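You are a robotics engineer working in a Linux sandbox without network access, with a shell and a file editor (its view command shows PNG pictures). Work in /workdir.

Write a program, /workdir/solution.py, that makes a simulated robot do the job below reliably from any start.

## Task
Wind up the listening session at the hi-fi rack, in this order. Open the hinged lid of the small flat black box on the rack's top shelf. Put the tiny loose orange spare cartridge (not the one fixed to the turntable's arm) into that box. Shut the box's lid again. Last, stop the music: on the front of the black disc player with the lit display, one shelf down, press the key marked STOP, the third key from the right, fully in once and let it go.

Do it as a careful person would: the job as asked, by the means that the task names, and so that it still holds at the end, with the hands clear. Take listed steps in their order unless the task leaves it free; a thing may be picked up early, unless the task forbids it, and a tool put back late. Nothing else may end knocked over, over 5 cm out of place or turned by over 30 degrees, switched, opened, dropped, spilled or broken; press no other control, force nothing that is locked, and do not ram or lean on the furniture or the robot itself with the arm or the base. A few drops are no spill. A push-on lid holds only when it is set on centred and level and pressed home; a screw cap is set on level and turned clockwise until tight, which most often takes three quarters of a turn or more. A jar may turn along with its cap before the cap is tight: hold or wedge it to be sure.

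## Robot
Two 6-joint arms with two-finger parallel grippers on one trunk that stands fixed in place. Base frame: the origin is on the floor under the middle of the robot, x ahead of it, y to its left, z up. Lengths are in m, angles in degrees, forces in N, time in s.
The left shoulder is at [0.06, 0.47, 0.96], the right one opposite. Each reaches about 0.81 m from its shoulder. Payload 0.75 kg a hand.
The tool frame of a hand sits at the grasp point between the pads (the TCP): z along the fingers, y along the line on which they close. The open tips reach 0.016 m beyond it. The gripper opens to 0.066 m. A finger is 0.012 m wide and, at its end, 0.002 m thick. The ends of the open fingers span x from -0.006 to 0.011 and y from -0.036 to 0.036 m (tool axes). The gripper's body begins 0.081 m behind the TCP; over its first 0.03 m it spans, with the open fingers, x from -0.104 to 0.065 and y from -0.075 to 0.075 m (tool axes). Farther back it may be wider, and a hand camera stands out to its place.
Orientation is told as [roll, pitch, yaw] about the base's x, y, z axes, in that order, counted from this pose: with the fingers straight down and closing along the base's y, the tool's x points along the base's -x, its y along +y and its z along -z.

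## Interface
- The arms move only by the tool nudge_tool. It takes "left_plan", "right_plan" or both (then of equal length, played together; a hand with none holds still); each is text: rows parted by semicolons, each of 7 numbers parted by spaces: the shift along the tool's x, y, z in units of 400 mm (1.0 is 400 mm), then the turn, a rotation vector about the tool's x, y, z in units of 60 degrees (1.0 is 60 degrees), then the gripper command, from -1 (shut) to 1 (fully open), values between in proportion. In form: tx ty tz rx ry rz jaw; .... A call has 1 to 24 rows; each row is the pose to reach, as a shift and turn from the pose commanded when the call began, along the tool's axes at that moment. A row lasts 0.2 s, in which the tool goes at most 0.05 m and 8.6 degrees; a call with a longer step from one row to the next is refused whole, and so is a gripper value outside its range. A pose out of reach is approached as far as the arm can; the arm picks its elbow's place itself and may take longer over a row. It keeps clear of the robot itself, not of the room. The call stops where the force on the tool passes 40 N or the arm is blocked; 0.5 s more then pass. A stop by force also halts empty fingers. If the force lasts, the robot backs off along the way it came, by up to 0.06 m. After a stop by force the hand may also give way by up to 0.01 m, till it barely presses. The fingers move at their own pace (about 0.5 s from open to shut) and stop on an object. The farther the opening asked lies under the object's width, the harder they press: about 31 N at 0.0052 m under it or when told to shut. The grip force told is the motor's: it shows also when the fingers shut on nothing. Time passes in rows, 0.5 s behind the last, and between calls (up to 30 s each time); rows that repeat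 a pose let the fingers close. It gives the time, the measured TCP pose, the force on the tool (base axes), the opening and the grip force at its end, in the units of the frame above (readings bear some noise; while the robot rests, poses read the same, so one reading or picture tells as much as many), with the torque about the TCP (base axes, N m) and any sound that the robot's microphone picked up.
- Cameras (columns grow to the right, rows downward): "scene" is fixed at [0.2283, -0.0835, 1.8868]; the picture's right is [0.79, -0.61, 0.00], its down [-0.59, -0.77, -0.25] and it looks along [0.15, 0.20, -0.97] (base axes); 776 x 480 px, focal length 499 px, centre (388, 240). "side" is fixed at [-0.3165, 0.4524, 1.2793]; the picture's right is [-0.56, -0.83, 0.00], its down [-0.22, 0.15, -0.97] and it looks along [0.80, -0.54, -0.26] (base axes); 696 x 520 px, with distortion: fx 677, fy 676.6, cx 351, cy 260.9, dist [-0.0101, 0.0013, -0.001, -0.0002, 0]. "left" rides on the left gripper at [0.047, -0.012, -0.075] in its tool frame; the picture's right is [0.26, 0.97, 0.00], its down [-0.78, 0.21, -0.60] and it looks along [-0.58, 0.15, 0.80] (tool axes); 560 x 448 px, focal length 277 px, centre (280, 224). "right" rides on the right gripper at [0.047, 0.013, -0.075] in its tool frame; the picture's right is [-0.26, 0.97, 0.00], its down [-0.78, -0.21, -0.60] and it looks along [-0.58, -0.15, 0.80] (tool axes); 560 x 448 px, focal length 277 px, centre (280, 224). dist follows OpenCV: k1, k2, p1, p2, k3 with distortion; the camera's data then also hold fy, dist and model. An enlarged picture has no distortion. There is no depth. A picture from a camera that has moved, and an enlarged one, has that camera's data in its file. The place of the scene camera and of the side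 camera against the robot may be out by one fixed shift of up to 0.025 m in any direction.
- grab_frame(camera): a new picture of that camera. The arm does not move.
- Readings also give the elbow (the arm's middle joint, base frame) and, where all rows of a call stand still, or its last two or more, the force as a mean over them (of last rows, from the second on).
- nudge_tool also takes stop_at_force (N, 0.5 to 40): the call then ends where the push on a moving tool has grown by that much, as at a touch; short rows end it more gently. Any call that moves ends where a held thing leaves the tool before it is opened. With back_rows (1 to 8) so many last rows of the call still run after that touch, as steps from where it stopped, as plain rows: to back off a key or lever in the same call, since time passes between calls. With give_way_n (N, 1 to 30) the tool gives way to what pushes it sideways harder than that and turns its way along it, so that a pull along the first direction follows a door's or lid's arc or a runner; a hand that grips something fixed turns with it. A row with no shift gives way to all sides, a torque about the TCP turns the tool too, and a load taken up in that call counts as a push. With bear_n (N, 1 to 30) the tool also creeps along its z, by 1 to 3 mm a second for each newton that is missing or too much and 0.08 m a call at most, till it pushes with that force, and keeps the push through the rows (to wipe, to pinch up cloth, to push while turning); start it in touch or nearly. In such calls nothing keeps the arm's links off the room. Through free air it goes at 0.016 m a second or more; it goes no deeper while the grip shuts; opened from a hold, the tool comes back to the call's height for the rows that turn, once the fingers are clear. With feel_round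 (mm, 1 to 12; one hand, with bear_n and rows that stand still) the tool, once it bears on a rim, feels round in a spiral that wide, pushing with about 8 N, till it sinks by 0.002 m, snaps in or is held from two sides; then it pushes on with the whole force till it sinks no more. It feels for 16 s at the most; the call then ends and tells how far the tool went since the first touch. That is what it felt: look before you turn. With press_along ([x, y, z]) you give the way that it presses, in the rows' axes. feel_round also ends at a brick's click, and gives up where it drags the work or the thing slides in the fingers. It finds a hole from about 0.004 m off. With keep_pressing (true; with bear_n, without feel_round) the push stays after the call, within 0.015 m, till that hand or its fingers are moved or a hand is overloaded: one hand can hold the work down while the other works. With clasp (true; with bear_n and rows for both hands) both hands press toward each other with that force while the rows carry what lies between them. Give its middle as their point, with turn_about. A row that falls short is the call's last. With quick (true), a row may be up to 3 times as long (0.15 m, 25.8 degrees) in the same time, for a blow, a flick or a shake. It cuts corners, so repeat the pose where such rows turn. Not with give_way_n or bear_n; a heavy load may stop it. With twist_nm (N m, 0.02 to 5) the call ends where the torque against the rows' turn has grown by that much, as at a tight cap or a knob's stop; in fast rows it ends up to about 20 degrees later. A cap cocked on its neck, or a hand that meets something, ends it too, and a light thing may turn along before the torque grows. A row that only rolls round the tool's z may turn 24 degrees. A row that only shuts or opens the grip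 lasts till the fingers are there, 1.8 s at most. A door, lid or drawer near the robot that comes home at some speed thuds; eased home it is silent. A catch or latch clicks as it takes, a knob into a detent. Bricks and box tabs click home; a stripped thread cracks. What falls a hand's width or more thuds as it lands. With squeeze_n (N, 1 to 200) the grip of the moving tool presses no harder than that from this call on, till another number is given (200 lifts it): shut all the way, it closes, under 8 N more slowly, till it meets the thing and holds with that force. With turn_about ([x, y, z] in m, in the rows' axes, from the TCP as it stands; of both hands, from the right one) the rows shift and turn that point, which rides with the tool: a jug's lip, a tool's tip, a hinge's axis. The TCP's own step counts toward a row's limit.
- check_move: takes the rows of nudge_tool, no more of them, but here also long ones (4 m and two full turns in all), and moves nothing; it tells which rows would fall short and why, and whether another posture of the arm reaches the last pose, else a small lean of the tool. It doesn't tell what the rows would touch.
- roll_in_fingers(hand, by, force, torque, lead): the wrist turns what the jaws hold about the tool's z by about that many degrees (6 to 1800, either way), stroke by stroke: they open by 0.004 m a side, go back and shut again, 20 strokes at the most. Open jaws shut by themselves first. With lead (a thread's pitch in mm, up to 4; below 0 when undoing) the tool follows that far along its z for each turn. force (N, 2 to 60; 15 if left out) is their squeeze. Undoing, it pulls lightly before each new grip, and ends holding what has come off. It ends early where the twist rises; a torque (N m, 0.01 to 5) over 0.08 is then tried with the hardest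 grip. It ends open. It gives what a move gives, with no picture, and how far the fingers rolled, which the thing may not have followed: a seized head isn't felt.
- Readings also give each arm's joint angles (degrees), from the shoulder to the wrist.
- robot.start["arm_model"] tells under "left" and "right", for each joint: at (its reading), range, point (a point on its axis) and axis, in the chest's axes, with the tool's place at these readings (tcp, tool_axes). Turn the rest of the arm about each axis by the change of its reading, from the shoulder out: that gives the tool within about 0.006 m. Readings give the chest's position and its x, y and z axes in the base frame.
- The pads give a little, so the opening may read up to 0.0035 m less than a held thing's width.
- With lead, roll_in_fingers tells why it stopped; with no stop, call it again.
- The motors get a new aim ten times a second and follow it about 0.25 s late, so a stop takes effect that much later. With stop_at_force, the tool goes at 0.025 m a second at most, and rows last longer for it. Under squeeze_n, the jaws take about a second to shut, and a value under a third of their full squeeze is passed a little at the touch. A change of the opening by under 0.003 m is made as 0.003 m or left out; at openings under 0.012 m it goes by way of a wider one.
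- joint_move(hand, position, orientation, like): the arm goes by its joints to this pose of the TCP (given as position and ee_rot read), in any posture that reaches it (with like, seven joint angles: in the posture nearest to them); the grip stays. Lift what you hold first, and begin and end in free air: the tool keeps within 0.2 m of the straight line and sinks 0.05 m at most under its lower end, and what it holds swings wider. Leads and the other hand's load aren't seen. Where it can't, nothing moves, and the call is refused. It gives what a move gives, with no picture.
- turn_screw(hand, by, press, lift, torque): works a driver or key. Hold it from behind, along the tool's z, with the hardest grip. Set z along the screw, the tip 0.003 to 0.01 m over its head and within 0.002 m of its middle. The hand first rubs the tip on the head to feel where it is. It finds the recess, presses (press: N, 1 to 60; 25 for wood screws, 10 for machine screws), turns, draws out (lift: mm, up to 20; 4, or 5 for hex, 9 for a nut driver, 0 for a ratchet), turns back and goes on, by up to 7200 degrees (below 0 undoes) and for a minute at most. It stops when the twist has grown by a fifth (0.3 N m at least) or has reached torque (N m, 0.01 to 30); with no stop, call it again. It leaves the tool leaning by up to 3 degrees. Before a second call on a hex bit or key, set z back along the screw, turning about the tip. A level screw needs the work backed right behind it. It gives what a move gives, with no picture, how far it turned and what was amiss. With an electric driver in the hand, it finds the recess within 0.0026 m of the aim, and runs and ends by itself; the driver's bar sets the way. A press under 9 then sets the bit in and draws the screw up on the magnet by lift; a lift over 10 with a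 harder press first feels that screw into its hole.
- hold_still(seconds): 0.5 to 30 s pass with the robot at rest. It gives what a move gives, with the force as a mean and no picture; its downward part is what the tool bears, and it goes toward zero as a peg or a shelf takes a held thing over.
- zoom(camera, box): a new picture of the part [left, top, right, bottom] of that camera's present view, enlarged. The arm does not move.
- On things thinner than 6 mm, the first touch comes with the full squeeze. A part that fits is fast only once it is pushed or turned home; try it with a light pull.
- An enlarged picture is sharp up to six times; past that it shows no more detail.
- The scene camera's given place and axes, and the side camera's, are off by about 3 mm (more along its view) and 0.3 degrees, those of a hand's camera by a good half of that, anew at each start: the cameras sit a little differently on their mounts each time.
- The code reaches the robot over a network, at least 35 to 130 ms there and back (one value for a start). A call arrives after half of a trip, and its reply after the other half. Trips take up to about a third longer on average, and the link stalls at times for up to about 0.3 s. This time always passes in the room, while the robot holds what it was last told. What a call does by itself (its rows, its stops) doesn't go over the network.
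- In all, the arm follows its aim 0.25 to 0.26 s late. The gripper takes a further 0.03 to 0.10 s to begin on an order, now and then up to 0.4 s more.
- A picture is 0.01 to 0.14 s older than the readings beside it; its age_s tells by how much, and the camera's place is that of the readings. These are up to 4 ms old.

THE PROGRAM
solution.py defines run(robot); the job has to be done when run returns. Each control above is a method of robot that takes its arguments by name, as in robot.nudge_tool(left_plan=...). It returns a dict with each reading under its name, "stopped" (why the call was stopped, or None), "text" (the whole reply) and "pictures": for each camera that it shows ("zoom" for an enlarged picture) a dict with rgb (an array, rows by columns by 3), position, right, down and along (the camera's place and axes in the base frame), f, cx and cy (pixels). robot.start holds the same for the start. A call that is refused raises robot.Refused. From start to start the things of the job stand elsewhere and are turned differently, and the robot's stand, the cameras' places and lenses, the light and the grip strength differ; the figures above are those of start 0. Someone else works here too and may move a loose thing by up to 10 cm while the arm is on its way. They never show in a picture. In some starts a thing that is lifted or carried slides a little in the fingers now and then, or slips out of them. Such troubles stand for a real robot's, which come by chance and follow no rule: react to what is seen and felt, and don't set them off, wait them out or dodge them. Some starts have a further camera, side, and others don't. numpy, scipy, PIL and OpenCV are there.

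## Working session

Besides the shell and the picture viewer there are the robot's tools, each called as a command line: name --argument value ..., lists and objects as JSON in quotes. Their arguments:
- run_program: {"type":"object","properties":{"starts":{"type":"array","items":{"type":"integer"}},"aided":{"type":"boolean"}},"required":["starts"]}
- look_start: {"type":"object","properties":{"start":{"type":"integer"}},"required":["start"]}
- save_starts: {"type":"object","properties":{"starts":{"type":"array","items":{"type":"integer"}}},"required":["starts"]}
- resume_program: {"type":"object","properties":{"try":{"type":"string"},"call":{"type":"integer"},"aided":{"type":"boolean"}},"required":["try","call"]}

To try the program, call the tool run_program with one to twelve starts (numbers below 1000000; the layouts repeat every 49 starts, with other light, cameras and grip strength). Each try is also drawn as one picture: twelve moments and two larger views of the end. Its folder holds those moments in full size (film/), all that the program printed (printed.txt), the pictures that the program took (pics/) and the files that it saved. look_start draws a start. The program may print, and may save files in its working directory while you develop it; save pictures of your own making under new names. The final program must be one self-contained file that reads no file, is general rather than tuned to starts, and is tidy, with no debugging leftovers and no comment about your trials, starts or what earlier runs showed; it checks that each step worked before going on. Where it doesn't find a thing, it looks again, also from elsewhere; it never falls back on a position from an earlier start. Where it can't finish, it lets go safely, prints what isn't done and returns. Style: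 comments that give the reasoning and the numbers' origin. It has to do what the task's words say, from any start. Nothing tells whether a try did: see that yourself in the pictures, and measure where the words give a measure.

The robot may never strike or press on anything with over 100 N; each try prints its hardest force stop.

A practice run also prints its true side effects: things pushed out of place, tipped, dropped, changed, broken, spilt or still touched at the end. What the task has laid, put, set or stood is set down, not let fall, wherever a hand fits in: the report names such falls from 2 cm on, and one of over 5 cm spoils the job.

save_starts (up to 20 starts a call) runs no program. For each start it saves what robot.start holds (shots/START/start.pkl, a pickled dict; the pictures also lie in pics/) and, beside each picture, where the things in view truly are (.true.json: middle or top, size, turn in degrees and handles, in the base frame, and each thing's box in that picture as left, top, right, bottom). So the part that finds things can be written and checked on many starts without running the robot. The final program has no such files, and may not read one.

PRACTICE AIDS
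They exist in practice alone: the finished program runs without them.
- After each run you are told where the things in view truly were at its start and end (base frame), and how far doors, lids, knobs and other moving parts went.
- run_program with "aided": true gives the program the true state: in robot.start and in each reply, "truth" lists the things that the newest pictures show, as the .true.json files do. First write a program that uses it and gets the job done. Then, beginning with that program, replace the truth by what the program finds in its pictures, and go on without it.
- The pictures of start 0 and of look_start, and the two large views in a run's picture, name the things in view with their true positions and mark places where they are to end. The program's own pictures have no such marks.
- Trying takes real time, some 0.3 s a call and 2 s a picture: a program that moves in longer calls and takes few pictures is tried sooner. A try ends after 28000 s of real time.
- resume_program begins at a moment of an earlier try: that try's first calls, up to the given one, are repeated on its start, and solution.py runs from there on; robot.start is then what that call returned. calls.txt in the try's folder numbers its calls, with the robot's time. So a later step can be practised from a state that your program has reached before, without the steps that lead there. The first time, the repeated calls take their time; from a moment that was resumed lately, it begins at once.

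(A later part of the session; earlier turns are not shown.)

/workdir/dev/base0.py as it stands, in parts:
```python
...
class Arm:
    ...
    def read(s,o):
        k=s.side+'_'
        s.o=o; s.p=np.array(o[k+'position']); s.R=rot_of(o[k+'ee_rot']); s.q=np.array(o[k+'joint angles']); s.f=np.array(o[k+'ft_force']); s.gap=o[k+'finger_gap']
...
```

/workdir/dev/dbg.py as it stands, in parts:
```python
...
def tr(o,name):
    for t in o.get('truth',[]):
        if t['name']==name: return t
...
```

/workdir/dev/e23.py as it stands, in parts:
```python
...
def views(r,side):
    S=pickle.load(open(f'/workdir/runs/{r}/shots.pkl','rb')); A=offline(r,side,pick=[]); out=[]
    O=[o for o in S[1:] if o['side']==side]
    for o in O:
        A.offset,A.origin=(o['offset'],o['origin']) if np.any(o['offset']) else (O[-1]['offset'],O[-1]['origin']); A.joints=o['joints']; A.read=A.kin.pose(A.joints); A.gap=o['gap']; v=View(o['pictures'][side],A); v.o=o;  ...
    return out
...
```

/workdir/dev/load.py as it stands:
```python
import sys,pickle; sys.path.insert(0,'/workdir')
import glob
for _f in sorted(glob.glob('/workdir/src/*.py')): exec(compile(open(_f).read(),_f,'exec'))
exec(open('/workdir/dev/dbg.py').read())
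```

```bash
cd /workdir; sed -n 380,670p src/h_job.py; ls -lt dev | head; ls -lt runs | head -12
```

```text
        arm = self.left
        for _ in range(8):
            if self.cartridge is None:
                self.seek_cartridge(arm)
            self.right.park()
            arm, plan = self.left, self.plan_to_box(self.cartridge)
            if plan is None:
                self.left.park()
                arm, plan = self.right, self.plan_relay(self.cartridge)
            if plan is None:    # seemingly out of reach: see whether it really lies there
                self.cartridge = None
                continue
            heading, dip, poses = plan
            if not self.pick(arm, heading, dip):
                continue
            self.carry(arm, poses)
            if arm is self.left:
                view = self.look_into_box()
                if view and holds_cartridge(view, self.box):
                    return
                self.cartridge = view and find_cartridge(view)
                if not view:
                    self.open_lid()
            else:
                self.cartridge = find_cartridge(arm.look())
        raise Failed("the cartridge doesn't get into the box")

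    def pick(self, arm, heading, dip):
        """Look again from close by, as it may have been moved, and take it; tells whether it is held."""
        expected = self.cartridge
        arm.go(over(tips_at([*expected.p[:2], GRIP_Z], heading, dip)), jaw=OPEN)
        self.cartridge = find_cartridge(arm.look())
        if self.cartridge is None or np.linalg.norm((self.cartridge.p - expected.p)[:2]) > 0.012:
            return False
        grip = tips_at([*self.cartridge.p[:2], GRIP_Z], heading, dip)
        arm.slide([grip.toward(over(grip), 0.5)], step=0.008, jaw=0.05)
        arm.true_up()
        arm.slide([grip], step=0.006)
        arm.set_jaw(0)
        if arm.gap > 0.010:    # it is 16 mm wide, and the pads give 3.5 mm
            return True
        self.let_go(arm)
        self.cartridge = find_cartridge(arm.look())
        return False

    def carry(self, arm, poses):
        """Carry and set down. The robot ends a move by itself if the thing slips out."""
        stopped = arm.slide(poses[:-1], step=0.012)
        if not stopped and arm.gap > 0.010:
            arm.true_up()
            arm.slide(poses[-1:], step=0.006)
        self.let_go(arm)

    def let_go(self, arm):
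        arm.set_jaw(max(arm.gap + 0.014, 0.03))
        arm.ease()
        arm.slide([over(arm.pose)], step=0.008)

    # ------------------------------------------------------------ the key

    def press_stop(self):
        arm = self.right
        self.left.park()
        way = self.plan_to_key()
        arm.go(way[0], jaw=0)
        arm.true_up()
        try:
            self.thread(way)
            # Without a click the key wasn't pressed, so another try is no second press.
            if not any(self.press_key(self.seek_key(way[-1]) + miss * Z, way[-1]) for miss in (0, 0.004, -0.004)):
                raise Failed("the STOP key doesn't click")
        finally:
            self.back_out(way)

    def thread(self, way):
        """Follow the way in. In a narrow slot, shift it away from whichever side stops the hand."""
        arm, stops, first = self.right, 0, 0
        shift = -0.002    # the robot keeps clear of its own table, but not of the shelf
        while first < len(way) - 1:
            stopped = arm.slide([pose.shifted(shift * X) for pose in way[first:-1][:3]], step=0.008, angle=4)
            if not stopped:
                first += 3
                continue
            stops += 1
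            if stops > 5:
                raise Failed("the hand doesn't get under the shelf")
            shift += 0.0025 if stopped == FELL_SHORT else -0.0025    # of its own table; else it met the shelf
            first = max(nearest(way, arm.pose) - 1, 0)
        arm.slide(way[-1:], step=0.008)

    def back_out(self, way):
        """Where the slot is tight the hand may jam on its way up, so it then rests under the shelf, touching nothing."""
        arm = self.right
        back = way[nearest(way, arm.pose)::-1]
        path = arm.track(back, arm.goal + arm.offset, 0.008, 4, spare=0.2)
        if path is None:
            return
        room = arm.clearance(path, 0)
        roomy = np.argmax(room > 0.009)
        tight = np.flatnonzero(room[roomy:] < 0.008)
        if len(tight):
            arm.follow(path[:roomy + tight[0]])
        elif not arm.follow(path):
            arm.park()

    def press_key(self, key, stand_off):
        """Push the key home in one move, as it might click twice if the hand wavered; tells whether it clicked."""
        arm, heard = self.right, len(self.right.sounds)

        def at(depth, R=stand_off.R):    # the arm droops as it pushes, so the aim rises
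            return before_key(key + 0.35 * depth * Z, -depth, R)

        arm.slide([at(-0.017)], step=0.006)
        for depth in (-0.011, -0.007):    # the joints now lag as they will in the push
            arm.slide([at(depth)], step=0.004)
            arm.true_up()
        for depth in (0.011, 0.018, 0.026):    # the arm gives 1 to 2 N a millimetre, the key takes some 3 N
            if arm.slide([at(depth)], step=0.004) or arm.clicked(heard) or arm.force[0] < -30:
                break
        # A steep fingertip can catch in the key's face, and a hard pull would shake the player.
        # Swinging the hand about the tip lays the finger's root on the panel, which eases the tip out.
        home, side = (arm.pose @ TIPS)[0], np.sign(stand_off.R[0, 1])
        for R in (stand_off.R, aim(35 * side, 55, 90 * side), aim(45 * side, 55, 90 * side)):
            if arm.reaches([at(-0.005, R)]):
                arm.slide([at(-0.005, R)], step=0.004, angle=4)
            if (arm.pose @ TIPS)[0] < home - 0.0045:
                break
        arm.slide([arm.pose_at(arm.goal + arm.offset).shifted(-0.005 * X), stand_off], step=0.008, angle=4)
        return arm.clicked(heard)

    def plan_to_key(self):
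        """The roomiest way found from free air to just before the key. The hand points square at it if it can."""
        arm, slants, plans = self.right, [], []
        for angles in product((0, 20), range(25, 62, 3), (-90, 90)):
            q = arm.posture(before_key(STOP_KEY, 0.01, aim(*angles)))
            if q is not None and arm.track([before_key(STOP_KEY, -0.03, aim(*angles))], q) is not None:
                slants.append((min(arm.clearance(q, fingers=False), 0.022) - 1e-4 * (5 * angles[0] + angles[1]), angles))
        for (_, angles), y in product(sorted(slants, reverse=True)[:4], (STOP_KEY[1], -0.30, SHELF_MIDDLE)):
            way = way_under_shelf(arm, y, *angles)
            q = arm.posture(way[0])
            path = None if q is None else arm.track(way, q)
            if path is not None:
                plans.append((np.sort(arm.clearance(path, 0))[:8].mean(), way))
                if plans[-1][0] > 0.014:
                    break
        room, way = max(plans, key=lambda plan: plan[0], default=(-1, None))
        if room < -0.003:
            raise Failed("the STOP key is out of reach")
        return way

    def seek_key(self, stand_off):
        for aside, down in ((0.022, 0.010), (0.032, 0.006), (0.014, 0.014)):    # so that it shows past the fingers
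            self.right.slide([stand_off.shifted(-aside * stand_off.R[:, 0] - down * Z)], step=0.008)
            key = find_stop_key(self.right.look())
            if key is not None:
                return key
        raise Failed("the STOP key isn't seen")


def nearest(poses, pose):
    return int(np.argmin([other.apart(pose)[0] for other in poses]))


def before_key(key, distance, R):
    """The hand on edge with axes R, and the upper corner of its shut fingertips this far before a key."""
    return with_point_at(key - distance * X, R, TIPS + 0.002 * np.sign(R[0, 1]) * Y)


def way_under_shelf(arm, y, heading, dip, roll):
    """Poses that take the hand from free air through the slot between the robot's table and the top shelf to the key.

    The slot can be narrower than the rails are long, so they go through one end at a time. This is the
    roomiest way on a grid of the hand's x, z and dip, in the plane at this y.
    """
    goal = before_key(STOP_KEY, STAND_OFF, aim(heading, dip, roll))
    pitch, rails, dips = 0.002, np.array([0, 0, -0.095]), np.arange(dip - 9, 116, 3)
    xs, zs = np.arange(-0.40, 0.12, pitch), np.arange(-0.34, 0.34, pitch)
    plane = np.stack(np.meshgrid(xs, [y], zs, indexing="ij"), -1)[:, 0]
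    distance, room = np.float32(room_distance(plane + arm.origin, arm.origin)), []
    for angle in dips:
        outline = np.zeros((141, 141), np.uint8)
        for part in HAND_PARTS + [SHUT_FINGERS]:
            side_view = ((part - rails) @ aim(heading, angle, roll).T)[:, [2, 0]]
            cv2.polylines(outline, [cv2.convexHull(np.int32(np.round(side_view / pitch + 70)))], True, 1)
        room.append(cv2.erode(distance, outline)[70:-70, 70:-70])
    cost = (np.clip(room, -0.005, 0.03) + 0.006) ** -2
    nodes = np.arange(cost.size).reshape(cost.shape)
    a, b = (np.concatenate([np.delete(nodes, end, axis).ravel() for axis in range(3)]) for end in (0, -1))
    graph = coo_matrix((cost.flat[a] + cost.flat[b], (a, b)), shape=(cost.size, cost.size))
    goal_at_y = goal.shifted((y - STOP_KEY[1]) * Y)
    x, y, z = goal_at_y @ rails
    end = nodes[3, np.abs(xs[70:] - x).argmin(), np.abs(zs[70:] - z).argmin()]
    total, before = dijkstra(graph, directed=False, indices=end, return_predecessors=True)
    path = [min(nodes[:, :, -1].ravel(), key=total.__getitem__)]
    while path[-1] != end:
        path.append(before[path[-1]])
    i, j, k = np.unravel_index(np.pad(path, 3, "edge"), cost.shape)
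    steps = [np.convolve(values, np.ones(7) / 7, "valid")[::4] for values in (dips[i], xs[70 + j], zs[70 + k])]
    way = [with_point_at([x, y, z], aim(heading, angle, roll), rails) for angle, x, z in zip(*steps)]
    return way + [goal_at_y, goal]


CARTRIDGE_LOOKS = {
    "left": [(-0.10, -0.10, 0.20, -30, 70), (-0.08, 0.05, 0.22, -10, 72), (-0.09, -0.20, 0.12, -30, 50),
             (-0.10, -0.04, 0.10, -10, 45)],
    "right": [(-0.09, -0.30, 0.23, 30, 65), (-0.08, -0.45, 0.22, 0, 72), (-0.09, -0.25, 0.10, 25, 45),
              (-0.10, -0.40, 0.10, 0, 45)]}


def over(grip):
    """Where the hand comes from and goes to: back along the fingers and a little up."""
    return grip.shifted(0.018 * Z - 0.025 * grip.R[:, 2])


def lifted(cartridge):
    """Where the fingertips go first with it: a little up, and out from under the plinth if it lies there."""
    x, y, _ = cartridge.p
    return min(x, -0.018) if y < 0.02 else x, y, GRIP_Z + CARRY


def passable(arm, q, poses, gap):
    """Postures from q through these poses, if nothing but the shelf under the fingers comes near; else None."""
    path = arm.track(poses, q)
    if path is None or arm.clearance(path, gap, ["shelf"]).min() < 0.004:
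        return None
    return path if arm.clearance(path, fingers=False).min() > 0.007 else None


def grips(arm, cartridge):
    """Ways to take the cartridge, best first: heading, dip and the posture on it.

    Steeper than some 50 degrees the back of the hand meets the cover. The closing fingers
    turn the cartridge straight, so they need not be quite square to it.
    """
    square = (cartridge.yaw + 45) % 90 - 45
    options = [(abs(miss) + 0.7 * abs(dip - 45) + 0.1 * abs(side + miss), side + miss, dip)
               for side in (square - 90, square, square + 90) for miss in range(-24, 25, 8)
               for dip in (20, 27, 36, 45, 52) if abs(side + miss) < 55]
    for _, heading, dip in sorted(options):
        grip = tips_at([*cartridge.p[:2], GRIP_Z], heading, dip)
        q = arm.posture(grip)
        if q is not None and passable(arm, q, [grip, over(grip)], 0.05) is not None:
            yield heading, dip, q


def find_way(arm, q, angles, stations, dead_ends):
    """Poses through stations (a place of the fingertips, and its choice of heading and dip), or None.

    The hand turns as little as it can. A station without a choice keeps the angles.
    """
    if not stations:
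        return []
    place, choices = stations[0]
    for choice in sorted([angles] if choices is None else choices, key=lambda c: np.hypot(*np.subtract(c, angles))):
        pose = tips_at(place, *choice)
        if (len(stations), choice) in dead_ends or arm.posture(pose, q) is None:
            continue
        path = passable(arm, q, [pose], 0.03)
        if path is not None:
            rest = find_way(arm, path[-1], choice, stations[1:], dead_ends)
            if rest is not None:
                return [pose] + rest
            dead_ends.add((len(stations), choice))
    return None


def holds_cartridge(view, box):
    """Whether something orange lies between the box's walls, under its rim."""
    places = [box.inv() @ view.on_plane(blob.mean(0), WALL + CARTRIDGE[2] / 2) for blob in orange_blobs(view)]
    return any(abs(x) < BOX_LONG / 2 - WALL and abs(y) < BOX_WIDE / 2 - WALL for x, y, _ in places)


def run(robot):
    job = Job(robot)
    steps = [("look round", job.look_round), ("open the lid", job.open_lid),
             ("put the cartridge into the box", job.stow_cartridge),
             ("shut the lid and put the box back", job.shut_lid), ("press STOP", job.press_stop)]
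    for i, (_, step) in enumerate(steps):
        try:
            step()
        except (Failed, robot.Refused) as trouble:
            print(f"Stopped, as {trouble}. Not done: {'; '.join(name for name, _ in steps[i:])}.")
            return
    print("Done.")
total 1080
-rw-r--r-- 1 agent agent   1806 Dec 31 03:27 p8.py
-rw-r--r-- 1 agent agent    775 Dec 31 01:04 p7.py
-rw-r--r-- 1 agent agent   4205 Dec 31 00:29 fake.py
-rw-r--r-- 1 agent agent   1034 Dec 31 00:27 e28.py
-rw-r--r-- 1 agent agent    843 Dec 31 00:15 resume.py
-rw-r--r-- 1 agent agent    727 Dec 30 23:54 e27.py
-rw-r--r-- 1 agent agent    806 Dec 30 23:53 full.py
-rw-r--r-- 1 agent agent    929 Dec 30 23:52 e26.py
-rw-r--r-- 1 agent agent   3038 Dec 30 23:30 trace.py
total 332
drwxr-xr-x 4 agent agent 4096 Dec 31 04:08 049_start4
drwxr-xr-x 4 agent agent 4096 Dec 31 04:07 049_start8
drwxr-xr-x 4 agent agent 4096 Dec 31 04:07 049_start5
drwxr-xr-x 4 agent agent 4096 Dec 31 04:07 049_start22
drwxr-xr-x 4 agent agent 4096 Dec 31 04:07 049_start16
drwxr-xr-x 4 agent agent 4096 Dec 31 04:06 049_start20
drwxr-xr-x 3 agent agent 4096 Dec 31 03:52 048_start5
drwxr-xr-x 3 agent agent 4096 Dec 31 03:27 047_start5
drwxr-xr-x 3 agent agent 4096 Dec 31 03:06 046_start5
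drwxr-xr-x 3 agent agent 4096 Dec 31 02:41 045_start5
drwxr-xr-x 3 agent agent 4096 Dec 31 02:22 044_start5
```

```bash
cd /workdir; cat dev/e23.py; cat dev/full.py dev/dbg.py; cat dev/fake.py; cat dev/mont.py; ls runs/049_start20 runs/049_start20/pics | head -80
```

```text
exec(open('/workdir/dev/off.py').read())
def views(r,side):
    S=pickle.load(open(f'/workdir/runs/{r}/shots.pkl','rb')); A=offline(r,side,pick=[]); out=[]
    O=[o for o in S[1:] if o['side']==side]
    for o in O:
        A.offset,A.origin=(o['offset'],o['origin']) if np.any(o['offset']) else (O[-1]['offset'],O[-1]['origin']); A.joints=o['joints']; A.read=A.kin.pose(A.joints); A.gap=o['gap']; v=View(o['pictures'][side],A); v.o=o; out.append(v)
    return out
if __name__=='__main__':
    ims=[]
    for r,i in (('029_start5',7),('029_start20',7),('029_start16',7),('028_start8',6)):
        v=views(r,'right')[i]; im,sh=flat_patch(v,Pose(PANEL,STOP_KEY),480,300,0.0001); ims.append(im)
    pickle.dump(ims,open('/tmp/ims.pkl','wb'))
    cv2.imwrite('pics/m.png',np.vstack([np.hstack([cv2.normalize(i,None,0,255,cv2.NORM_MINMAX).astype(np.uint8) for i in ims[k:k+2]]) for k in (0,2)]))

_run=run
def _wrap(name):
    f=getattr(Job,name)
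    def g(J,*a,**k):
        t=_time.process_time(); log('>>',name,*[round(x,3) for x in a if isinstance(x,(int,float))]); r=f(J,*a,**k)
        log('<<',name,r if isinstance(r,(bool,np.bool_,float,np.ndarray)) else '','box',J.box and (J.box.p*1000).round(),J.box and round(J.box.yaw),'lid',J.lid,'cart',J.cartridge and ((J.cartridge.p*1000).round(),round(J.cartridge.yaw)),'cpu %.1f'%(_time.process_time()-t)); return r
    setattr(Job,name,g)
for _n in 'open_lid crack_lid get_under_lid lower_lid press_key seek_key raise_lid look_into_box shut_lid press_lid put_box_back seek_cartridge stow_cartridge pick carry press_stop hover_over_box plan_relay seek_box'.split(): _wrap(_n)
def run(robot):
    begin(robot)
    try: _run(robot)
    finally: dump()

import pickle
np.set_printoptions(precision=4,suppress=True,linewidth=160)
SHOTS=[]
def tr(o,name):
    for t in o.get('truth',[]):
        if t['name']==name: return t
def state(o):
    b=tr(o,'stylus box'); l=tr(o,'stylus box lid')
    return 'box %s yaw %s tilt %s lid %s'%(b and b['centre'],b and b['yaw'],b and b['tilt'],l and l['now'])
def true_origin(o):
    for n,r in (('brass weight',(0.515,0.136)),('disc player stop key',(0.498,-0.158)),('black turntable start key',(0.515,-0.211))):
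        if tr(o,n): return np.r_[np.array(tr(o,n)['centre'][:2])-r+[0.478,0.194],SHELF_Z]
def dump(): pickle.dump(SHOTS,open('shots.pkl','wb'))
import sys; sys.path.insert(0,'/workdir')
import numpy as np, time
from lib_dev import start, truth
class Fake:
    """kinematic stand-in: goes exactly where it is told"""
    class Refused(Exception): pass
    def __init__(s,n,G):
        s.start=start(n); s.start['truth']=list(truth(n).values()); s.G=G; s.o={k:v for k,v in s.start.items() if k!='pictures'}; s.o['stopped']=None; s.o['text']='heard: click'; s.K={a:G['Kinematics'](s.start,a) for a in('left','right')}; s.rows=0
    def put(s,side,P):
        G=s.G; K=s.K[side]; q=K.solve(P,np.radians(s.o[side+'_joint angles'])[K.used]); a=np.zeros(7); a[K.used]=np.degrees(q)
        s.o=dict(s.o); s.o.update({side+'_position':P.p,side+'_ee_rot':G['Rotation'].from_matrix(P.R@G['FINGERS_DOWN']).as_euler('xyz',degrees=True),side+'_joint angles':a})
    def get(s,side): G=s.G; return G['Pose'](G['Rotation'].from_euler('xyz',s.o[side+'_ee_rot'],degrees=True).as_matrix()@G['FINGERS_DOWN'],s.o[side+'_position'])
    def joint_move(s,hand,position,orientation,like):
        G=s.G; s.put(hand,G['Pose'](G['Rotation'].from_euler('xyz',orientation,degrees=True).as_matrix()@G['FINGERS_DOWN'],position)); return s.o
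    def nudge_tool(s,left_plan=None,right_plan=None,**kw):
        G=s.G; side='left' if left_plan else 'right'; P0=s.get(side)
        for r in (left_plan or right_plan).split(';'):
            r=np.array(r.split(),float); s.put(side,P0@G['Pose'](G['turn'](np.radians(r[3:6]*60)),r[:3]*.4)); s.rows+=1
        s.o[side+'_finger_gap']=(r[6]+1)*.033
        return s.o
    def grab_frame(s,camera): return dict(s.o,pictures=s.start['pictures'])
    def zoom(s,**k): return s.o
def setup(n,d=None,cart=None):
    import os; os.chdir('/tmp')
    G={}; exec(compile(open('/workdir/solution.py').read(),'solution.py','exec'),G); G['SAG']*=0; G['FRICTION']*=0; G['dump']=lambda:0
    from lib_dev import rack_d
    f=Fake(n,G); O0=np.r_[rack_d(n)+[.478,.194],.886]; O=O0 if d is None else np.r_[np.add(d,[.478,.194]),.886]; T=truth(n); b=T.get('stylus box'); c=T['spare cartridge']
    P,yw=G['Pose'],G['yawed']; S={'lid':0,'cart':cart(G) if cart else P(yw(c['yaw']+90),np.array(c['centre'])-O0),'room':(1,''),'notes':[]}; J=G['Job']; A=G['Arm']
    G['calibrate']=lambda *a:1; G['find_rack']=lambda v:O; A.look=lambda A:S.update(A=A) or 1
    J.feel_lid=lambda J,h:0
    init=J.__init__
    def i2(j,r): init(j,r); S['J']=j; j.right.views=[1]
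    J.__init__=i2
    G['find_box']=lambda v,*a,**k:None if S['J'].lid else (S['J'].box or P(yw(b['yaw']+90),np.array(b['centre'])-O0-[0,0,.013]),0)
    G['find_open_box']=lambda v,near,*a:near; G['lid_angle']=lambda v,b:S['J'].lid
    G['find_cartridge']=lambda v:S['cart']; G['holds_cartridge']=lambda *a:True; G['find_stop_key']=lambda v:G['STOP_KEY']
    cl,gu=J.crack_lid,J.get_under_lid; J.crack_lid=lambda *a:(cl(*a),.12)[1]; J.get_under_lid=lambda *a:(gu(*a),True)[1]
    sj=A.set_jaw
    def sj2(a,g,**k):
        r=sj(a,g,**k)
        if g==0: a.gap=.02; f.hold=True; z=a.pose.R[:,2]; S['notes'].append('%s h%d d%d'%(a.side[0],np.degrees(np.arctan2(z[1],z[0])),np.degrees(np.arcsin(-z[2]))+.5))
        elif getattr(f,'hold',0): f.hold=False; z=a.pose.R[:,2]; h=np.degrees(np.arctan2(z[1],z[0])); S['cart']=P(yw(h),a.pose@G['TIPS']); S['notes'].append('->y%.2f h%d'%(S['cart'].p[1],h))
        return r
    A.set_jaw=sj2
    fo=A.follow
    def fo2(a,path,**k):
        c=a.clearance(np.array(path),fingers=False,ignore=['loose']).min() if a.origin.any() else 1
        if c<S['room'][0]: S['room']=(c,G['_who']())
        r=fo(a,path,**k)
        if getattr(f,'hold',0): a.gap=.02
        return r
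    A.follow=fo2
    return G,f,S,O
if __name__=='__main__':
    for n in map(int,sys.argv[1:]):
        t=time.time(); G,f,S,O=setup(n); c=S['cart']; G['print']=lambda *a,**k:print(*a,**k) if k else S['notes'].append(a[0][:60])
        try: G['run'](f)
        except Exception as e:
            import traceback; print('   ',[(x.name,x.lineno) for x in traceback.extract_tb(e.__traceback__)][2:],repr(e))
        print(n,(O[:2]-[.478,.194]).round(2),'cart %.2f %d'%(c.p[1],c.yaw),'rows',f.rows,'room %d %s'%(S['room'][0]*1000,S['room'][1]),*S['notes'],'%.0fs'%(time.time()-t),flush=True)
import sys,cv2,glob,numpy as np
# usage: mont.py cols width files...
n=int(sys.argv[1]); w=int(sys.argv[2]); fs=sys.argv[3:]
ims=[]
for f in fs:
    i=cv2.imread(f); h=int(w*0.76); k=min(w/i.shape[1],h/i.shape[0])
    i=cv2.resize(i,None,fx=k,fy=k,interpolation=cv2.INTER_AREA if k<1 else cv2.INTER_CUBIC)
    if 'film' not in f and 'dbg' not in f: i=(255*(i/255.)**0.65).astype(np.uint8)
    c=np.zeros((h,w,3),np.uint8); c[:i.shape[0],:i.shape[1]]=i[:h,:w]
    cv2.putText(c,f.split('/')[-1][:-4],(3,14),0,.5,(0,255,0)); ims.append(c)
while len(ims)%n: ims.append(ims[0]*0)
cv2.imwrite('/workdir/pics/m.png',np.vstack([np.hstack(ims[i:i+n]) for i in range(0,len(ims),n)]))
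runs/049_start20:
calls.txt
film
film.png
moves.pkl
pics
printed.txt
shots.pkl
solution.py
trace.txt

runs/049_start20/pics:
000_left.json
000_left.png
000_right.json
000_right.png
000_scene.json
000_scene.png
000_side.json
000_side.png
005_scene.json
005_scene.png
007_left.json
007_left.png
010_left.json
010_left.png
012_left.json
012_left.png
015_left.json
015_left.png
017_left.json
017_left.png
020_left.json
020_left.png
022_left.json
022_left.png
026_right.json
026_right.png
029_right.json
029_right.png
031_right.json
031_right.png
034_right.json
034_right.png
036_right.json
036_right.png
039_right.json
039_right.png
044_left.json
044_left.png
048_left.json
048_left.png
058_left.json
058_left.png
066_left.json
066_left.png
090_left.json
090_left.png
096_left.json
096_left.png
103_right.json
103_right.png
105_right.json
105_right.png
108_right.json
108_right.png
110_right.json
110_right.png
118_left.json
118_left.png
124_left.json
124_left.png
126_left.json
126_left.png
129_left.json
129_left.png
136_right.json
136_right.png
138_right.json
138_right.png
```

```bash
cd /workdir; cat dev/trace.py; cat sm.sh tr.sh tl.sh fk.sh mk.sh; cat dev/resume.py; ./tl.sh 049_start20 | tail -120 | cut -c1-220
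```

```text
import sys as _sys, time as _time
_LOG=open('trace.txt','w'); LAST={}; MOVES=[]
def log(*a): print(*a,file=_LOG,flush=True)
def true_state(A):
    o=A.reply; b=tr(o,'stylus box'); l=tr(o,'stylus box lid'); c=tr(o,'spare cartridge'); O=LAST.get('origin'); s=''
    if O is None: return s
    mm=lambda v:' '.join('%d'%x for x in np.round((np.array(v)-O)*1000))
    if b: s+='box %s y%d t%d'%(mm(b['centre']),wrap(b['yaw']+90),b['tilt'])
    if l: s+=' lid %.1f'%l['now']
    k=tr(o,'disc player stop key')
    if k and k['now']>1e-4: s+=' KEY %.1f'%(k['now']*1000)
    if c: s+=' | c %s y%d t%d'%(mm(c['centre']),c['yaw'],c['tilt'])
    return s
def _who():
    f=_sys._getframe(2)
    while f and not isinstance(f.f_locals.get('self'),Job) and f.f_code.co_name not in('run','probe'): f=f.f_back
    return '%s:%d'%(f.f_code.co_name[:12],f.f_lineno) if f else '?'
_send=Arm.send
def _tsend(A,rows,**k):
    j0=A.joints; c0=A.commanded; r=_send(A,rows,**k); P=A.pose; z=P.R[:,2]
    aims=[]; q=j0
    for row in [c0]+rows:
        q2=A.kin.solve(row,q); q=q if q2 is None else q2; aims.append(q)
    MOVES.append((A.side,_who(),j0,np.array(aims),A.joints,r))
    log('%-16s %s n%-2d t%.0f tip %s h%d d%d g%d f %s | %s%s'%(_who(),A.side[0],len(rows),A.reply['clock'],' '.join('%d'%v for v in np.round(P@[0.002,0,TIP_Z]*1000)),np.degrees(np.arctan2(z[1],z[0])),np.degrees(np.arcsin(-z[2])),A.gap*1000,' '.join('%d'%v for v in A.reply[A.side+'_ft_force']),true_state(A),' STOP '+r[:70] if r else ''),' '.join(l for l in A.reply['text'].split('\n') if l and not l.startswith(('left_','right_','chest','clock','stopped','left joints','right joints')))[:160])
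    return r
Arm.send=_tsend
_look=Arm.look
def _tlook(A):
    o=A.robot.grab_frame(camera=A.side); A.views.append(View(o['pictures'][A.side],A)); o=dict(o,side=A.side,joints=A.joints,gap=A.gap,who=_who(),offset=A.offset,origin=A.origin); A.views[-1].o=o; SHOTS.append(o)
    return A.views[-1]
Arm.look=_tlook
_cal=calibrate
def calibrate(A,reach):
    r=_cal(A,reach); log('CAL',A.side,len(A.views),np.degrees(A.offset).round(2),None if LAST.get('origin') is None else ((A.origin-LAST['origin'])*1000).round(1),r); return r
def begin(robot):
    SHOTS.append(dict(robot.start)); LAST['origin']=true_origin(robot.start)
    if LAST['origin'] is None and robot.start.get('truth'): LAST['origin']=true_origin(robot.grab_frame(camera='right'))
    SHOTS[0]['origin']=LAST['origin']
def side_shot(robot,X,r=0.1,cam='side'):
    if cam not in robot.start['pictures']: return
    v=View(robot.start['pictures'][cam]); X=np.array(X)+LAST['origin']; u,w=v.pixels(X); k=v.f*r/np.linalg.norm(X-v.camera.p); H,W=v.rgb.shape[:2]
    b=[max(0,int(u-k*1.3)),max(0,int(w-k)),min(W,int(u+k*1.3)),min(H,int(w+k))]
    if b[2]-b[0]>20 and b[3]-b[1]>20: robot.zoom(camera=cam,box=b)
def dump(): pickle.dump(SHOTS,open('shots.pkl','wb')); pickle.dump(MOVES,open('moves.pkl','wb'))
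def tbox(A):
    b=tr(A.reply,'stylus box'); return Pose(yawed(b['yaw']+90),np.r_[b['centre'][:2],SHELF_Z]-LAST['origin'])
#!/bin/bash
# sm.sh NNN : one-line summaries of the steps of a batch
for d in /workdir/runs/$1_*; do echo "== $(basename $d) $(grep -o 'CAL left.*\]' $d/trace.txt | grep -o '\[[^[]*$') $(tail -1 $d/printed.txt | cut -c1-100)"
python3 - $d <<'PY'
import sys,re
L=open(sys.argv[1]+'/trace.txt').read().split('\n'); out=[]; last=''
for i,l in enumerate(L):
    m=re.search(r'box (-?\d+) (-?\d+) \d+ y(-?\d+) t(\d+) lid (-?[\d.]+)',l)
    if m: last=m
    if 'STOP stopped' in l or 'leant' in l: out.append('!'+l.split(':')[0][:8]+('(lean %s)'%re.search(r'up to (\d+)',l).group(1) if 'leant' in l and re.search(r'up to (\d+)',l) else ''))
    if l.startswith('<<'):
        w=l.split(); n=w[1]
        if n=='hover_over_box': out.append('h(%s,%s,%s)'%last.group(1,2,3) if last else 'h')
        elif n=='crack_lid': out.append('crack %d/%s'%(float(w[2])*1000,last.group(5)))
        elif n in('get_under_lid','pick','press_key'): out.append(n[:9]+('+' if w[2]=='True' else '-'))
        elif n in('raise_lid','lower_lid','press_lid'): out.append('%s(%s,%s,%d)'%(n[:5],last.group(1),last.group(2),float(last.group(5))))
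        elif n in('seek_cartridge','plan_relay','seek_box','carry'): out.append(n)
print(*out)
PY
done
#!/bin/bash
# tr.sh run [from regex] [to regex] [keep cartridge]
sed -E 's/(left|right) joints allow.*//; s/  +/ /g; s/ cart (None|\(array.*\)) cpu/ cpu/' /workdir/runs/$1/trace.txt | awk -v a="${2:-.}" -v b="${3:-ZZZZ}" '$0~a{p=1} p{print} p&&$0~b{exit}' | grep -v '^>>' | if [ -z "$4" ]; then sed -E 's/ \| c [-0-9 ]*y[-0-9]* t[0-9]+//'; else cat; fi | sed -E 's/^([a-z_]{1,9})[a-z_]*:/\1:/' | cut -c1-200
#!/bin/bash
sed -E 's/box [-0-9 ]*y-?[0-9]+ t0 lid -?0.0//; s/\| c [-0-9 ]*y-?[0-9]+ t0//; s/stops so far.*//; s/\{.*now/now/; s/ +/ /g' /workdir/runs/$1/trace.txt | cut -c1-120
#!/bin/bash
# fk.sh starts... : kinematic dry run, two at a time
cd /workdir; export OMP_NUM_THREADS=1 OPENBLAS_NUM_THREADS=1
printf '%s\n' "$@" | xargs -P2 -I{} sh -c 'timeout 200 python3 dev/fake.py {} 2>&1 || echo {} timeout' | cut -c1-230
#!/bin/bash
cd /workdir; cat src/*.py dev/dbg.py dev/trace.py "$@" > solution.py

def resumed(robot,run,shot=-1):
    """A Job that goes on from a resumed moment, with the calibration of that run."""
    S=pickle.load(open(f'/workdir/runs/{run}/shots.pkl','rb')); SHOTS.append(S[0]); LAST['origin']=S[0]['origin']
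    now=dict(robot.start); robot.start['arm_model']=S[0]['arm_model']
    for k in('chest position','chest axes'): robot.start[k]=S[0][k]
    cmd=Arm.command; Arm.command=lambda A,p: (setattr(A,'goal',A.kin.solve(p,np.radians([0,-10,80,0,90,0]))))
    J=Job(robot); Arm.command=cmd
    for A in (J.left,J.right):
        O=[o for o in S[1:] if o['side']==A.side and np.any(o['offset'])]
        if O: A.offset,A.origin=O[shot]['offset'],O[shot]['origin']
        A.jaw=A.gap
        A.command(A.kin.pose(A.joints+A.sag(A.joints))); log('resync',A.side,np.degrees(A.joints).round(1),true_state(A))
    return J
CAL left 7 [ 0.54 0.19 0.19 -3.19 -0.3 -1.26] [-0.5 6. -5. ] 1.2032958394058257
look_round:859 l n17 t34 tip -123 191 295 h16 d81 g65 f 2 1 -6 | 
tour:883 r n17 t38 tip -79 -451 280 h0 d75 g65 f -7 -15 -15 | 
tour:883 r n6 t40 tip -87 -299 229 h30 d64 g65 f -7 -22 -15 | 
tour:883 r n16 t44 tip -102 -380 137 h-15 d55 g65 f 4 20 3 | 
tour:883 r n10 t47 tip -90 -251 81 h25 d38 g65 f 0 2 5 | 
tour:883 r n10 t50 tip -89 -360 87 h0 d40 g65 f 4 17 -2 | 
tour:883 r n15 t54 tip -91 -360 69 h0 d40 g65 f -1 3 5 | 
CAL right 6 [ 0.8 -0.08 -0.08 -3.42 -0.5 -3.53] [ 0. -3.5 0. ] 0.1929760057673204
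look_round:862 r n31 t62 tip -123 -779 297 h-18 d79 g65 f 2 2 -8 | 
>> open_lid
>> seek_box
tour:883 l n11 t64 tip -41 101 177 h-24 d68 g65 f 0 1 7 | 
<< seek_box box [54. 56. 0.] 174 lid 0 cart None cpu 0.6
>> hover_over_box -91.0
hover_over_b:905 l n22 t70 tip 53 67 62 h-90 d65 g58 f -12 0 0 | 
<< hover_over_box box [55. 57. 0.] 174 lid 0 cart None cpu 0.5
feel_lid:955 l n4 t72 tip 55 53 45 h-90 d65 g58 f 1 1 6 | 
feel_lid:957 l n3 t73 tip 56 51 39 h-89 d64 g58 f 4 2 18 | 
feel_lid:957 l n2 t74 tip 57 50 39 h-88 d64 g58 f 5 4 25 | 
stroke:946 l n26 t81 tip 9 71 37 h-36 d63 g57 f 14 0 9 | 
stroke:949 l n3 t82 tip 8 71 58 h-37 d63 g58 f 2 -1 -10 | 
>> hover_over_box -91.0
hover_over_b:905 l n22 t87 tip -1 86 62 h-91 d64 g58 f -1 0 2 | 
<< hover_over_box box [ 8. 72. 0.] -142 lid 0 cart None cpu 0.5
feel_lid:955 l n5 t89 tip 7 69 44 h-90 d65 g58 f 0 1 6 | 
feel_lid:957 l n3 t91 tip 9 66 37 h-89 d64 g58 f 2 4 17 | 
feel_lid:957 l n2 t92 tip 10 66 37 h-88 d64 g58 f 1 4 26 | 
stroke:946 l n23 t97 tip 57 68 36 h-37 d63 g58 f -12 2 11 | 
stroke:949 l n3 t98 tip 57 68 59 h-38 d64 g58 f 2 0 -9 | 
>> hover_over_box -71.348
hover_over_b:905 l n14 t102 tip 46 86 60 h-71 d65 g58 f -2 2 3 | 
<< hover_over_box box [55. 70. 0.] -95 lid 0 cart None cpu 0.4
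>> crack_lid 25
crack_lid:986 l n22 t107 tip 54 165 18 h-90 d-3 g0 f -10 -7 6 | 
crack_lid:987 l n4 t108 tip 54 142 13 h-89 d-3 g0 f 10 7 -11 | 
crack_lid:991 l n8 t111 tip 56 119 17 h-89 d-3 g0 f 5 18 -11 | 
crack_lid:991 l n2 t112 tip 56 119 17 h-88 d-3 g0 f 6 24 -12 | 
crack_lid:991 l n2 t113 tip 56 118 17 h-87 d-3 g0 f 8 29 -13 | 
crack_lid:999 l n4 t114 tip 57 119 26 h-87 d-3 g17 f 10 27 -14 | box 61 60 17 y-90 t0 lid 3.0 
crack_lid:1000 l n6 t116 tip 55 139 30 h-90 d-3 g17 f -10 -7 7 | box 60 61 13 y-90 t0 lid 4.3 
<< crack_lid 0.11845643255207836 box [55. 70. 0.] -95 lid 0 cart None cpu 0.3
>> get_under_lid 0.118
get_under_li:1009 l n4 t117 tip 55 133 20 h-89 d-1 g0 f 6 5 -2 | box 60 61 13 y-90 t0 lid 4.3 
get_under_li:1010 l n7 t119 tip 56 119 18 h-88 d-2 g0 f 10 21 -11 | box 60 60 13 y-90 t0 lid 2.5 
get_under_li:1011 l n4 t121 tip 57 119 24 h-88 d0 g17 f 13 20 -14 | box 60 60 17 y-90 t1 lid 2.5 
get_under_li:1012 l n8 t123 tip 56 117 28 h-88 d24 g16 f 14 14 -6 | box 60 60 15 y-90 t3 lid 9.6 
<< get_under_lid True box [55. 70. 0.] -95 lid 0 cart None cpu 0.1
>> raise_lid
raise_lid:1024 l n4 t124 tip 55 121 30 h-88 d35 g29 f 8 13 -3 | box 60 61 15 y-90 t2 lid 15.8 
raise_lid:1025 l n3 t126 tip 55 111 36 h-90 d35 g45 f 1 2 -8 | box 60 63 13 y-90 t0 lid 27.1 
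raise_lid:1026 l n6 t127 tip 55 114 56 h-90 d35 g44 f 1 -1 -9 | box 60 63 13 y-90 t0 lid 31.6 
raise_lid:1027 l n9 t130 tip 54 68 73 h-89 d33 g44 f 12 3 -4 | box 60 65 13 y-90 t0 lid 55.0 
raise_lid:1028 l n13 t133 tip 55 14 64 h-89 d36 g19 f 1 7 5 | box 60 67 13 y-90 t0 lid 90.0 
raise_lid:1030 l n7 t135 tip 53 105 107 h-90 d30 g19 f -13 -6 0 | box 60 67 13 y-90 t0 lid 90.0 
<< raise_lid box [55. 68. 0.] -90 lid 90 cart None cpu 0.2
>> look_into_box
tour:883 l n15 t139 tip -46 80 158 h-19 d62 g65 f 10 -1 6 | box 60 67 13 y-90 t0 lid 90.0 
<< look_into_box box [57. 69. -0.] -89 lid 90.0 cart None cpu 4.0
<< open_lid box [57. 69. -0.] -89 lid 90.0 cart None cpu 7.0
>> stow_cartridge
stow_cartrid:1182 r n2 t144 tip -126 -779 301 h-16 d78 g65 f 0 0 0 | box 60 67 13 y-90 t0 lid 90.0 
>> pick 10.459 45
pick:1208 l n32 t152 tip -44 -326 44 h10 d45 g65 f -4 23 0 | box 60 67 13 y-90 t0 lid 90.0 
<< pick False box [57. 69. -0.] -89 lid 90.0 cart (array([ 14., -380., 6.]), 123) cpu 0.3
stow_cartrid:1182 r n2 t153 tip -126 -779 302 h-16 d78 g65 f 0 0 0 | box 60 67 13 y-90 t0 lid 90.0 
stow_cartrid:1185 l n39 t162 tip -122 190 291 h17 d81 g65 f 9 -1 9 | box 60 67 13 y-90 t0 lid 90.0 
>> plan_relay
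<< plan_relay box [57. 69. -0.] -89 lid 90.0 cart (array([ 14., -380., 6.]), 123) cpu 0.4
>> seek_cartridge
seek_cartrid:1131 l n2 t164 tip -122 190 291 h17 d81 g65 f 9 -1 8 | box 60 67 13 y-90 t0 lid 90.0 
tour:883 r n20 t169 tip -92 -299 231 h30 d64 g65 f -6 -20 -13 | box 60 67 13 y-90 t0 lid 90.0 
tour:883 r n8 t171 tip -81 -449 218 h0 d72 g65 f 8 15 7 | box 60 67 13 y-90 t0 lid 90.0 
tour:883 r n11 t174 tip -90 -251 102 h25 d45 g65 f 0 -1 4 | box 60 67 13 y-90 t0 lid 90.0 
tour:883 r n8 t177 tip -101 -402 99 h0 d45 g65 f 4 17 -1 | box 60 67 13 y-90 t0 lid 90.0 
<< seek_cartridge box [57. 69. -0.] -89 lid 90.0 cart (array([ 7., -376., 11.]), 105) cpu 0.7
stow_cartrid:1182 r n28 t184 tip -124 -780 295 h-17 d79 g65 f 3 2 -7 | box 60 67 13 y-90 t0 lid 90.0 
>> pick -0.872 27
pick:1208 l n64 t199 tip -17 -375 40 h-1 d27 g65 f -1 -2 4 | box 60 67 13 y-90 t0 lid 90.0 
<< pick False box [57. 69. -0.] -89 lid 90.0 cart None cpu 0.7
>> seek_cartridge
seek_cartrid:1131 r n2 t200 tip -125 -780 298 h-16 d79 g65 f 2 1 0 | box 60 67 13 y-90 t0 lid 90.0 
tour:883 l n49 t212 tip -102 -100 196 h-29 d70 g65 f 6 -12 3 | box 60 67 13 y-90 t0 lid 90.0 
tour:883 l n8 t215 tip -84 52 221 h-9 d72 g65 f 8 -7 5 | box 60 67 13 y-90 t0 lid 90.0 
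tour:883 l n11 t218 tip -93 -196 119 h-29 d50 g65 f 2 0 5 | box 60 67 13 y-90 t0 lid 90.0 
<< seek_cartridge box [57. 69. -0.] -89 lid 90.0 cart (array([ 13., -376., 7.]), 103) cpu 0.6
stow_cartrid:1182 r n2 t219 tip -125 -780 299 h-16 d79 g65 f 2 0 0 | box 60 67 13 y-90 t0 lid 90.0 
stow_cartrid:1185 l n25 t225 tip -123 189 293 h19 d80 g65 f 3 -1 -5 | box 60 67 13 y-90 t0 lid 90.0 
>> plan_relay
<< plan_relay box [57. 69. -0.] -89 lid 90.0 cart (array([ 13., -376., 7.]), 103) cpu 0.4
>> seek_cartridge
seek_cartrid:1131 l n2 t227 tip -124 189 293 h19 d80 g65 f 3 -2 -5 | box 60 67 13 y-90 t0 lid 90.0 
tour:883 r n20 t232 tip -88 -300 230 h30 d64 g65 f -6 -20 -13 | box 60 67 13 y-90 t0 lid 90.0 
tour:883 r n8 t234 tip -82 -449 218 h0 d72 g65 f 7 16 7 | box 60 67 13 y-90 t0 lid 90.0 
tour:883 r n11 t237 tip -89 -250 99 h25 d45 g65 f 0 0 5 | box 60 67 13 y-90 t0 lid 90.0 
tour:883 r n8 t239 tip -101 -404 98 h0 d45 g65 f 4 17 0 | box 60 67 13 y-90 t0 lid 90.0 
<< seek_cartridge box [57. 69. -0.] -89 lid 90.0 cart (array([ 6., -376., 11.]), -75) cpu 0.7
stow_cartrid:1182 r n28 t246 tip -123 -780 296 h-18 d79 g65 f 2 2 -8 | box 60 67 13 y-90 t0 lid 90.0 
>> pick 6.955 20
pick:1208 l n49 t259 tip -19 -379 36 h6 d20 g65 f -4 26 3 | box 60 67 13 y-90 t0 lid 90.0 
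<< pick False box [57. 69. -0.] -89 lid 90.0 cart (array([ -19., -386., 8.]), 173) cpu 0.5
stow_cartrid:1182 r n2 t260 tip -124 -780 298 h-17 d79 g65 f 3 0 0 | box 60 67 13 y-90 t0 lid 90.0 
>> pick -6.731 45
pick:1208 l n8 t262 tip -37 -384 34 h-6 d45 g65 f 6 -30 -2 | box 60 67 13 y-90 t0 lid 90.0 
<< pick False box [57. 69. -0.] -89 lid 90.0 cart (array([ 10., -379., 9.]), 103) cpu 0.2
stow_cartrid:1182 r n2 t264 tip -124 -779 298 h-17 d78 g65 f 4 1 0 | box 60 67 13 y-90 t0 lid 90.0 
stow_cartrid:1185 l n68 t280 tip -123 191 291 h20 d81 g65 f -1 0 6 | box 60 67 13 y-90 t0 lid 90.0 
>> plan_relay
<< plan_relay box [57. 69. -0.] -89 lid 90.0 cart (array([ 10., -379., 9.]), 103) cpu 0.4
>> seek_cartridge
seek_cartrid:1131 l n2 t281 tip -123 191 290 h21 d81 g65 f -1 -1 5 | box 60 67 13 y-90 t0 lid 90.0 
tour:883 r n20 t286 tip -89 -299 231 h30 d65 g65 f -7 -21 -12 | box 60 67 13 y-90 t0 lid 90.0 
tour:883 r n8 t288 tip -81 -450 216 h0 d72 g65 f 7 15 8 | box 60 67 13 y-90 t0 lid 90.0 
tour:883 r n11 t292 tip -91 -249 100 h25 d45 g65 f 0 1 4 | box 60 67 13 y-90 t0 lid 90.0 
tour:883 r n8 t294 tip -100 -401 98 h0 d45 g65 f 4 14 0 | box 60 67 13 y-90 t0 lid 90.0 
<< seek_cartridge box [57. 69. -0.] -89 lid 90.0 cart (array([ 6., -377., 12.]), -77) cpu 0.8
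stow_cartrid:1182 r n28 t302 tip -122 -780 296 h-17 d79 g65 f 1 2 -8 | box 60 67 13 y-90 t0 lid 90.0 
>> pick 5.106 20
pick:1208 l n47 t314 tip -18 -378 37 h5 d20 g65 f -4 27 2 | box 60 67 13 y-90 t0 lid 90.0 
<< pick False box [57. 69. -0.] -89 lid 90.0 cart (array([ -30., -386., 10.]), 16) cpu 1.2
```

```bash
cd /workdir; cat dev/off.py; cat > dev/e29.py <<'E'
exec(open('/workdir/dev/e23.py').read().split("if __name__")[0])
V=views('049_start20','left')
ims=[]
for i,v in enumerate(V):
    c=tr(v.o,'spare cartridge')
    print(i,v.o['who'],v.camera.p.round(3),c and c['centre'],c and c['yaw'])
V=views('049_start20','right')
for i,v in enumerate(V):
    c=tr(v.o,'spare cartridge')
    print(i,v.o['who'],v.camera.p.round(3),c and c['centre'],c and c['yaw'])
E
python3 dev/e29.py; ls runs/049_start20/pics | tail -50 | grep png
```

```text
exec(open('/workdir/dev/load.py').read())
import time,types
def offline(r,side,pick=None):
    """an Arm with the views of a stored run"""
    S=pickle.load(open(f'/workdir/runs/{r}/shots.pkl','rb')); A=Arm.__new__(Arm); A.kin=Kinematics(S[0],side); A.side=side
    A.offset=np.zeros(6); A.origin=S[0].get('origin',true_origin(S[0])); A.true=A.origin.copy(); A.views=[]; A.start=S[0]; A.other=None; A.obstacles=[]
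    O=[o for o in S[1:] if o['side']==side]
    for i,o in enumerate(O):
        if pick is not None and i not in pick: continue
        A.joints=o['joints']; A.read=A.kin.pose(A.joints); A.gap=o.get('gap',.066)
        v=View(o['pictures'][side],A); v.o=o; A.views.append(v)
    return A
def true_box(o,origin):
    b=tr(o,'stylus box'); return b and Pose(yawed(b['yaw']+90),np.array(b['centre'])-[0,0,.013]-origin)
def pic(v): return np.ascontiguousarray((255*(v.rgb[...,::-1]/255.)**.6).astype(np.uint8))
0 tour:884 [-0.147  0.025  0.355] [0.354, -0.031, 0.893] -168.0
1 tour:884 [-0.168 -0.087  0.268] [0.354, -0.031, 0.893] -168.0
2 tour:884 [-0.198  0.03   0.157] [0.354, -0.031, 0.893] -168.0
3 tour:884 [-0.136  0.124  0.268] [0.354, -0.031, 0.893] -168.0
4 tour:884 [-0.13   0.167  0.187] [0.354, -0.031, 0.893] -168.0
5 tour:884 [0.031 0.223 0.168] [0.354, -0.031, 0.893] -168.0
6 tour:884 [-0.005  0.251  0.112] [0.354, -0.031, 0.893] -168.0
7 tour:884 [-0.114  0.122  0.244] [0.354, -0.031, 0.893] -168.0
8 hover_over_b:906 [0.042 0.147 0.124] [0.354, -0.031, 0.893] -168.0
9 hover_over_b:906 [-0.012  0.166  0.124] [0.354, -0.031, 0.893] -168.0
10 hover_over_b:906 [0.01  0.157 0.123] [0.354, -0.031, 0.893] -168.0
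11 tour:884 [-0.128  0.097  0.216] [0.354, -0.031, 0.893] -168.0
12 pick:1209 [-0.136 -0.356  0.076] [0.391, -0.086, 0.893] -166.0
13 pick:1209 [-0.118 -0.385  0.041] [0.391, -0.086, 0.893] -166.0
14 tour:884 [-0.171 -0.074  0.266] [0.391, -0.086, 0.893] -166.0
15 tour:884 [-0.155  0.051  0.293] [0.391, -0.086, 0.893] -166.0
16 tour:884 [-0.18  -0.161  0.158] [0.391, -0.086, 0.893] -166.0
17 pick:1209 [-0.117 -0.404  0.024] [0.391, -0.086, 0.893] -166.0
18 pick:1209 [-0.134 -0.386  0.066] [0.391, -0.086, 0.893] -166.0
19 pick:1209 [-0.117 -0.4    0.025] [0.391, -0.086, 0.893] -166.0
0 tour:884 [-0.144 -0.433  0.351] [0.354, -0.031, 0.893] -168.0
1 tour:884 [-0.159 -0.322  0.288] [0.354, -0.031, 0.893] -168.0
2 tour:884 [-0.183 -0.336  0.184] [0.354, -0.031, 0.893] -168.0
3 tour:884 [-0.186 -0.272  0.1  ] [0.354, -0.031, 0.893] -168.0
4 tour:884 [-0.181 -0.375  0.118] [0.354, -0.031, 0.893] -168.0
5 tour:884 [-0.19  -0.337  0.092] [0.354, -0.031, 0.893] -168.0
6 tour:884 [-0.166 -0.328  0.294] [0.391, -0.086, 0.893] -166.0
7 tour:884 [-0.151 -0.437  0.291] [0.391, -0.086, 0.893] -166.0
8 tour:884 [-0.182 -0.28   0.135] [0.391, -0.086, 0.893] -166.0
9 tour:884 [-0.197 -0.389  0.132] [0.391, -0.086, 0.893] -166.0
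10 tour:884 [-0.162 -0.329  0.293] [0.391, -0.086, 0.893] -166.0
11 tour:884 [-0.152 -0.437  0.291] [0.391, -0.086, 0.893] -166.0
12 tour:884 [-0.18  -0.28   0.132] [0.391, -0.086, 0.893] -166.0
13 tour:884 [-0.196 -0.391  0.131] [0.391, -0.086, 0.893] -166.0
14 tour:884 [-0.163 -0.328  0.295] [0.391, -0.086, 0.893] -166.0
15 tour:884 [-0.151 -0.438  0.29 ] [0.391, -0.086, 0.893] -166.0
16 tour:884 [-0.183 -0.279  0.133] [0.391, -0.086, 0.893] -166.0
17 tour:884 [-0.195 -0.389  0.131] [0.391, -0.086, 0.893] -166.0
044_left.png
048_left.png
058_left.png
066_left.png
090_left.png
096_left.png
103_right.png
105_right.png
108_right.png
110_right.png
118_left.png
124_left.png
126_left.png
129_left.png
136_right.png
138_right.png
140_right.png
142_right.png
150_left.png
153_left.png
161_right.png
163_right.png
166_right.png
168_right.png
174_left.png
```

```bash
cd /workdir/runs/049_start20/pics; python3 ../../../dev/mont.py 3 560 096_left.png 118_left.png 129_left.png 150_left.png 153_left.png 110_right.png
```

```text
(no output)
```

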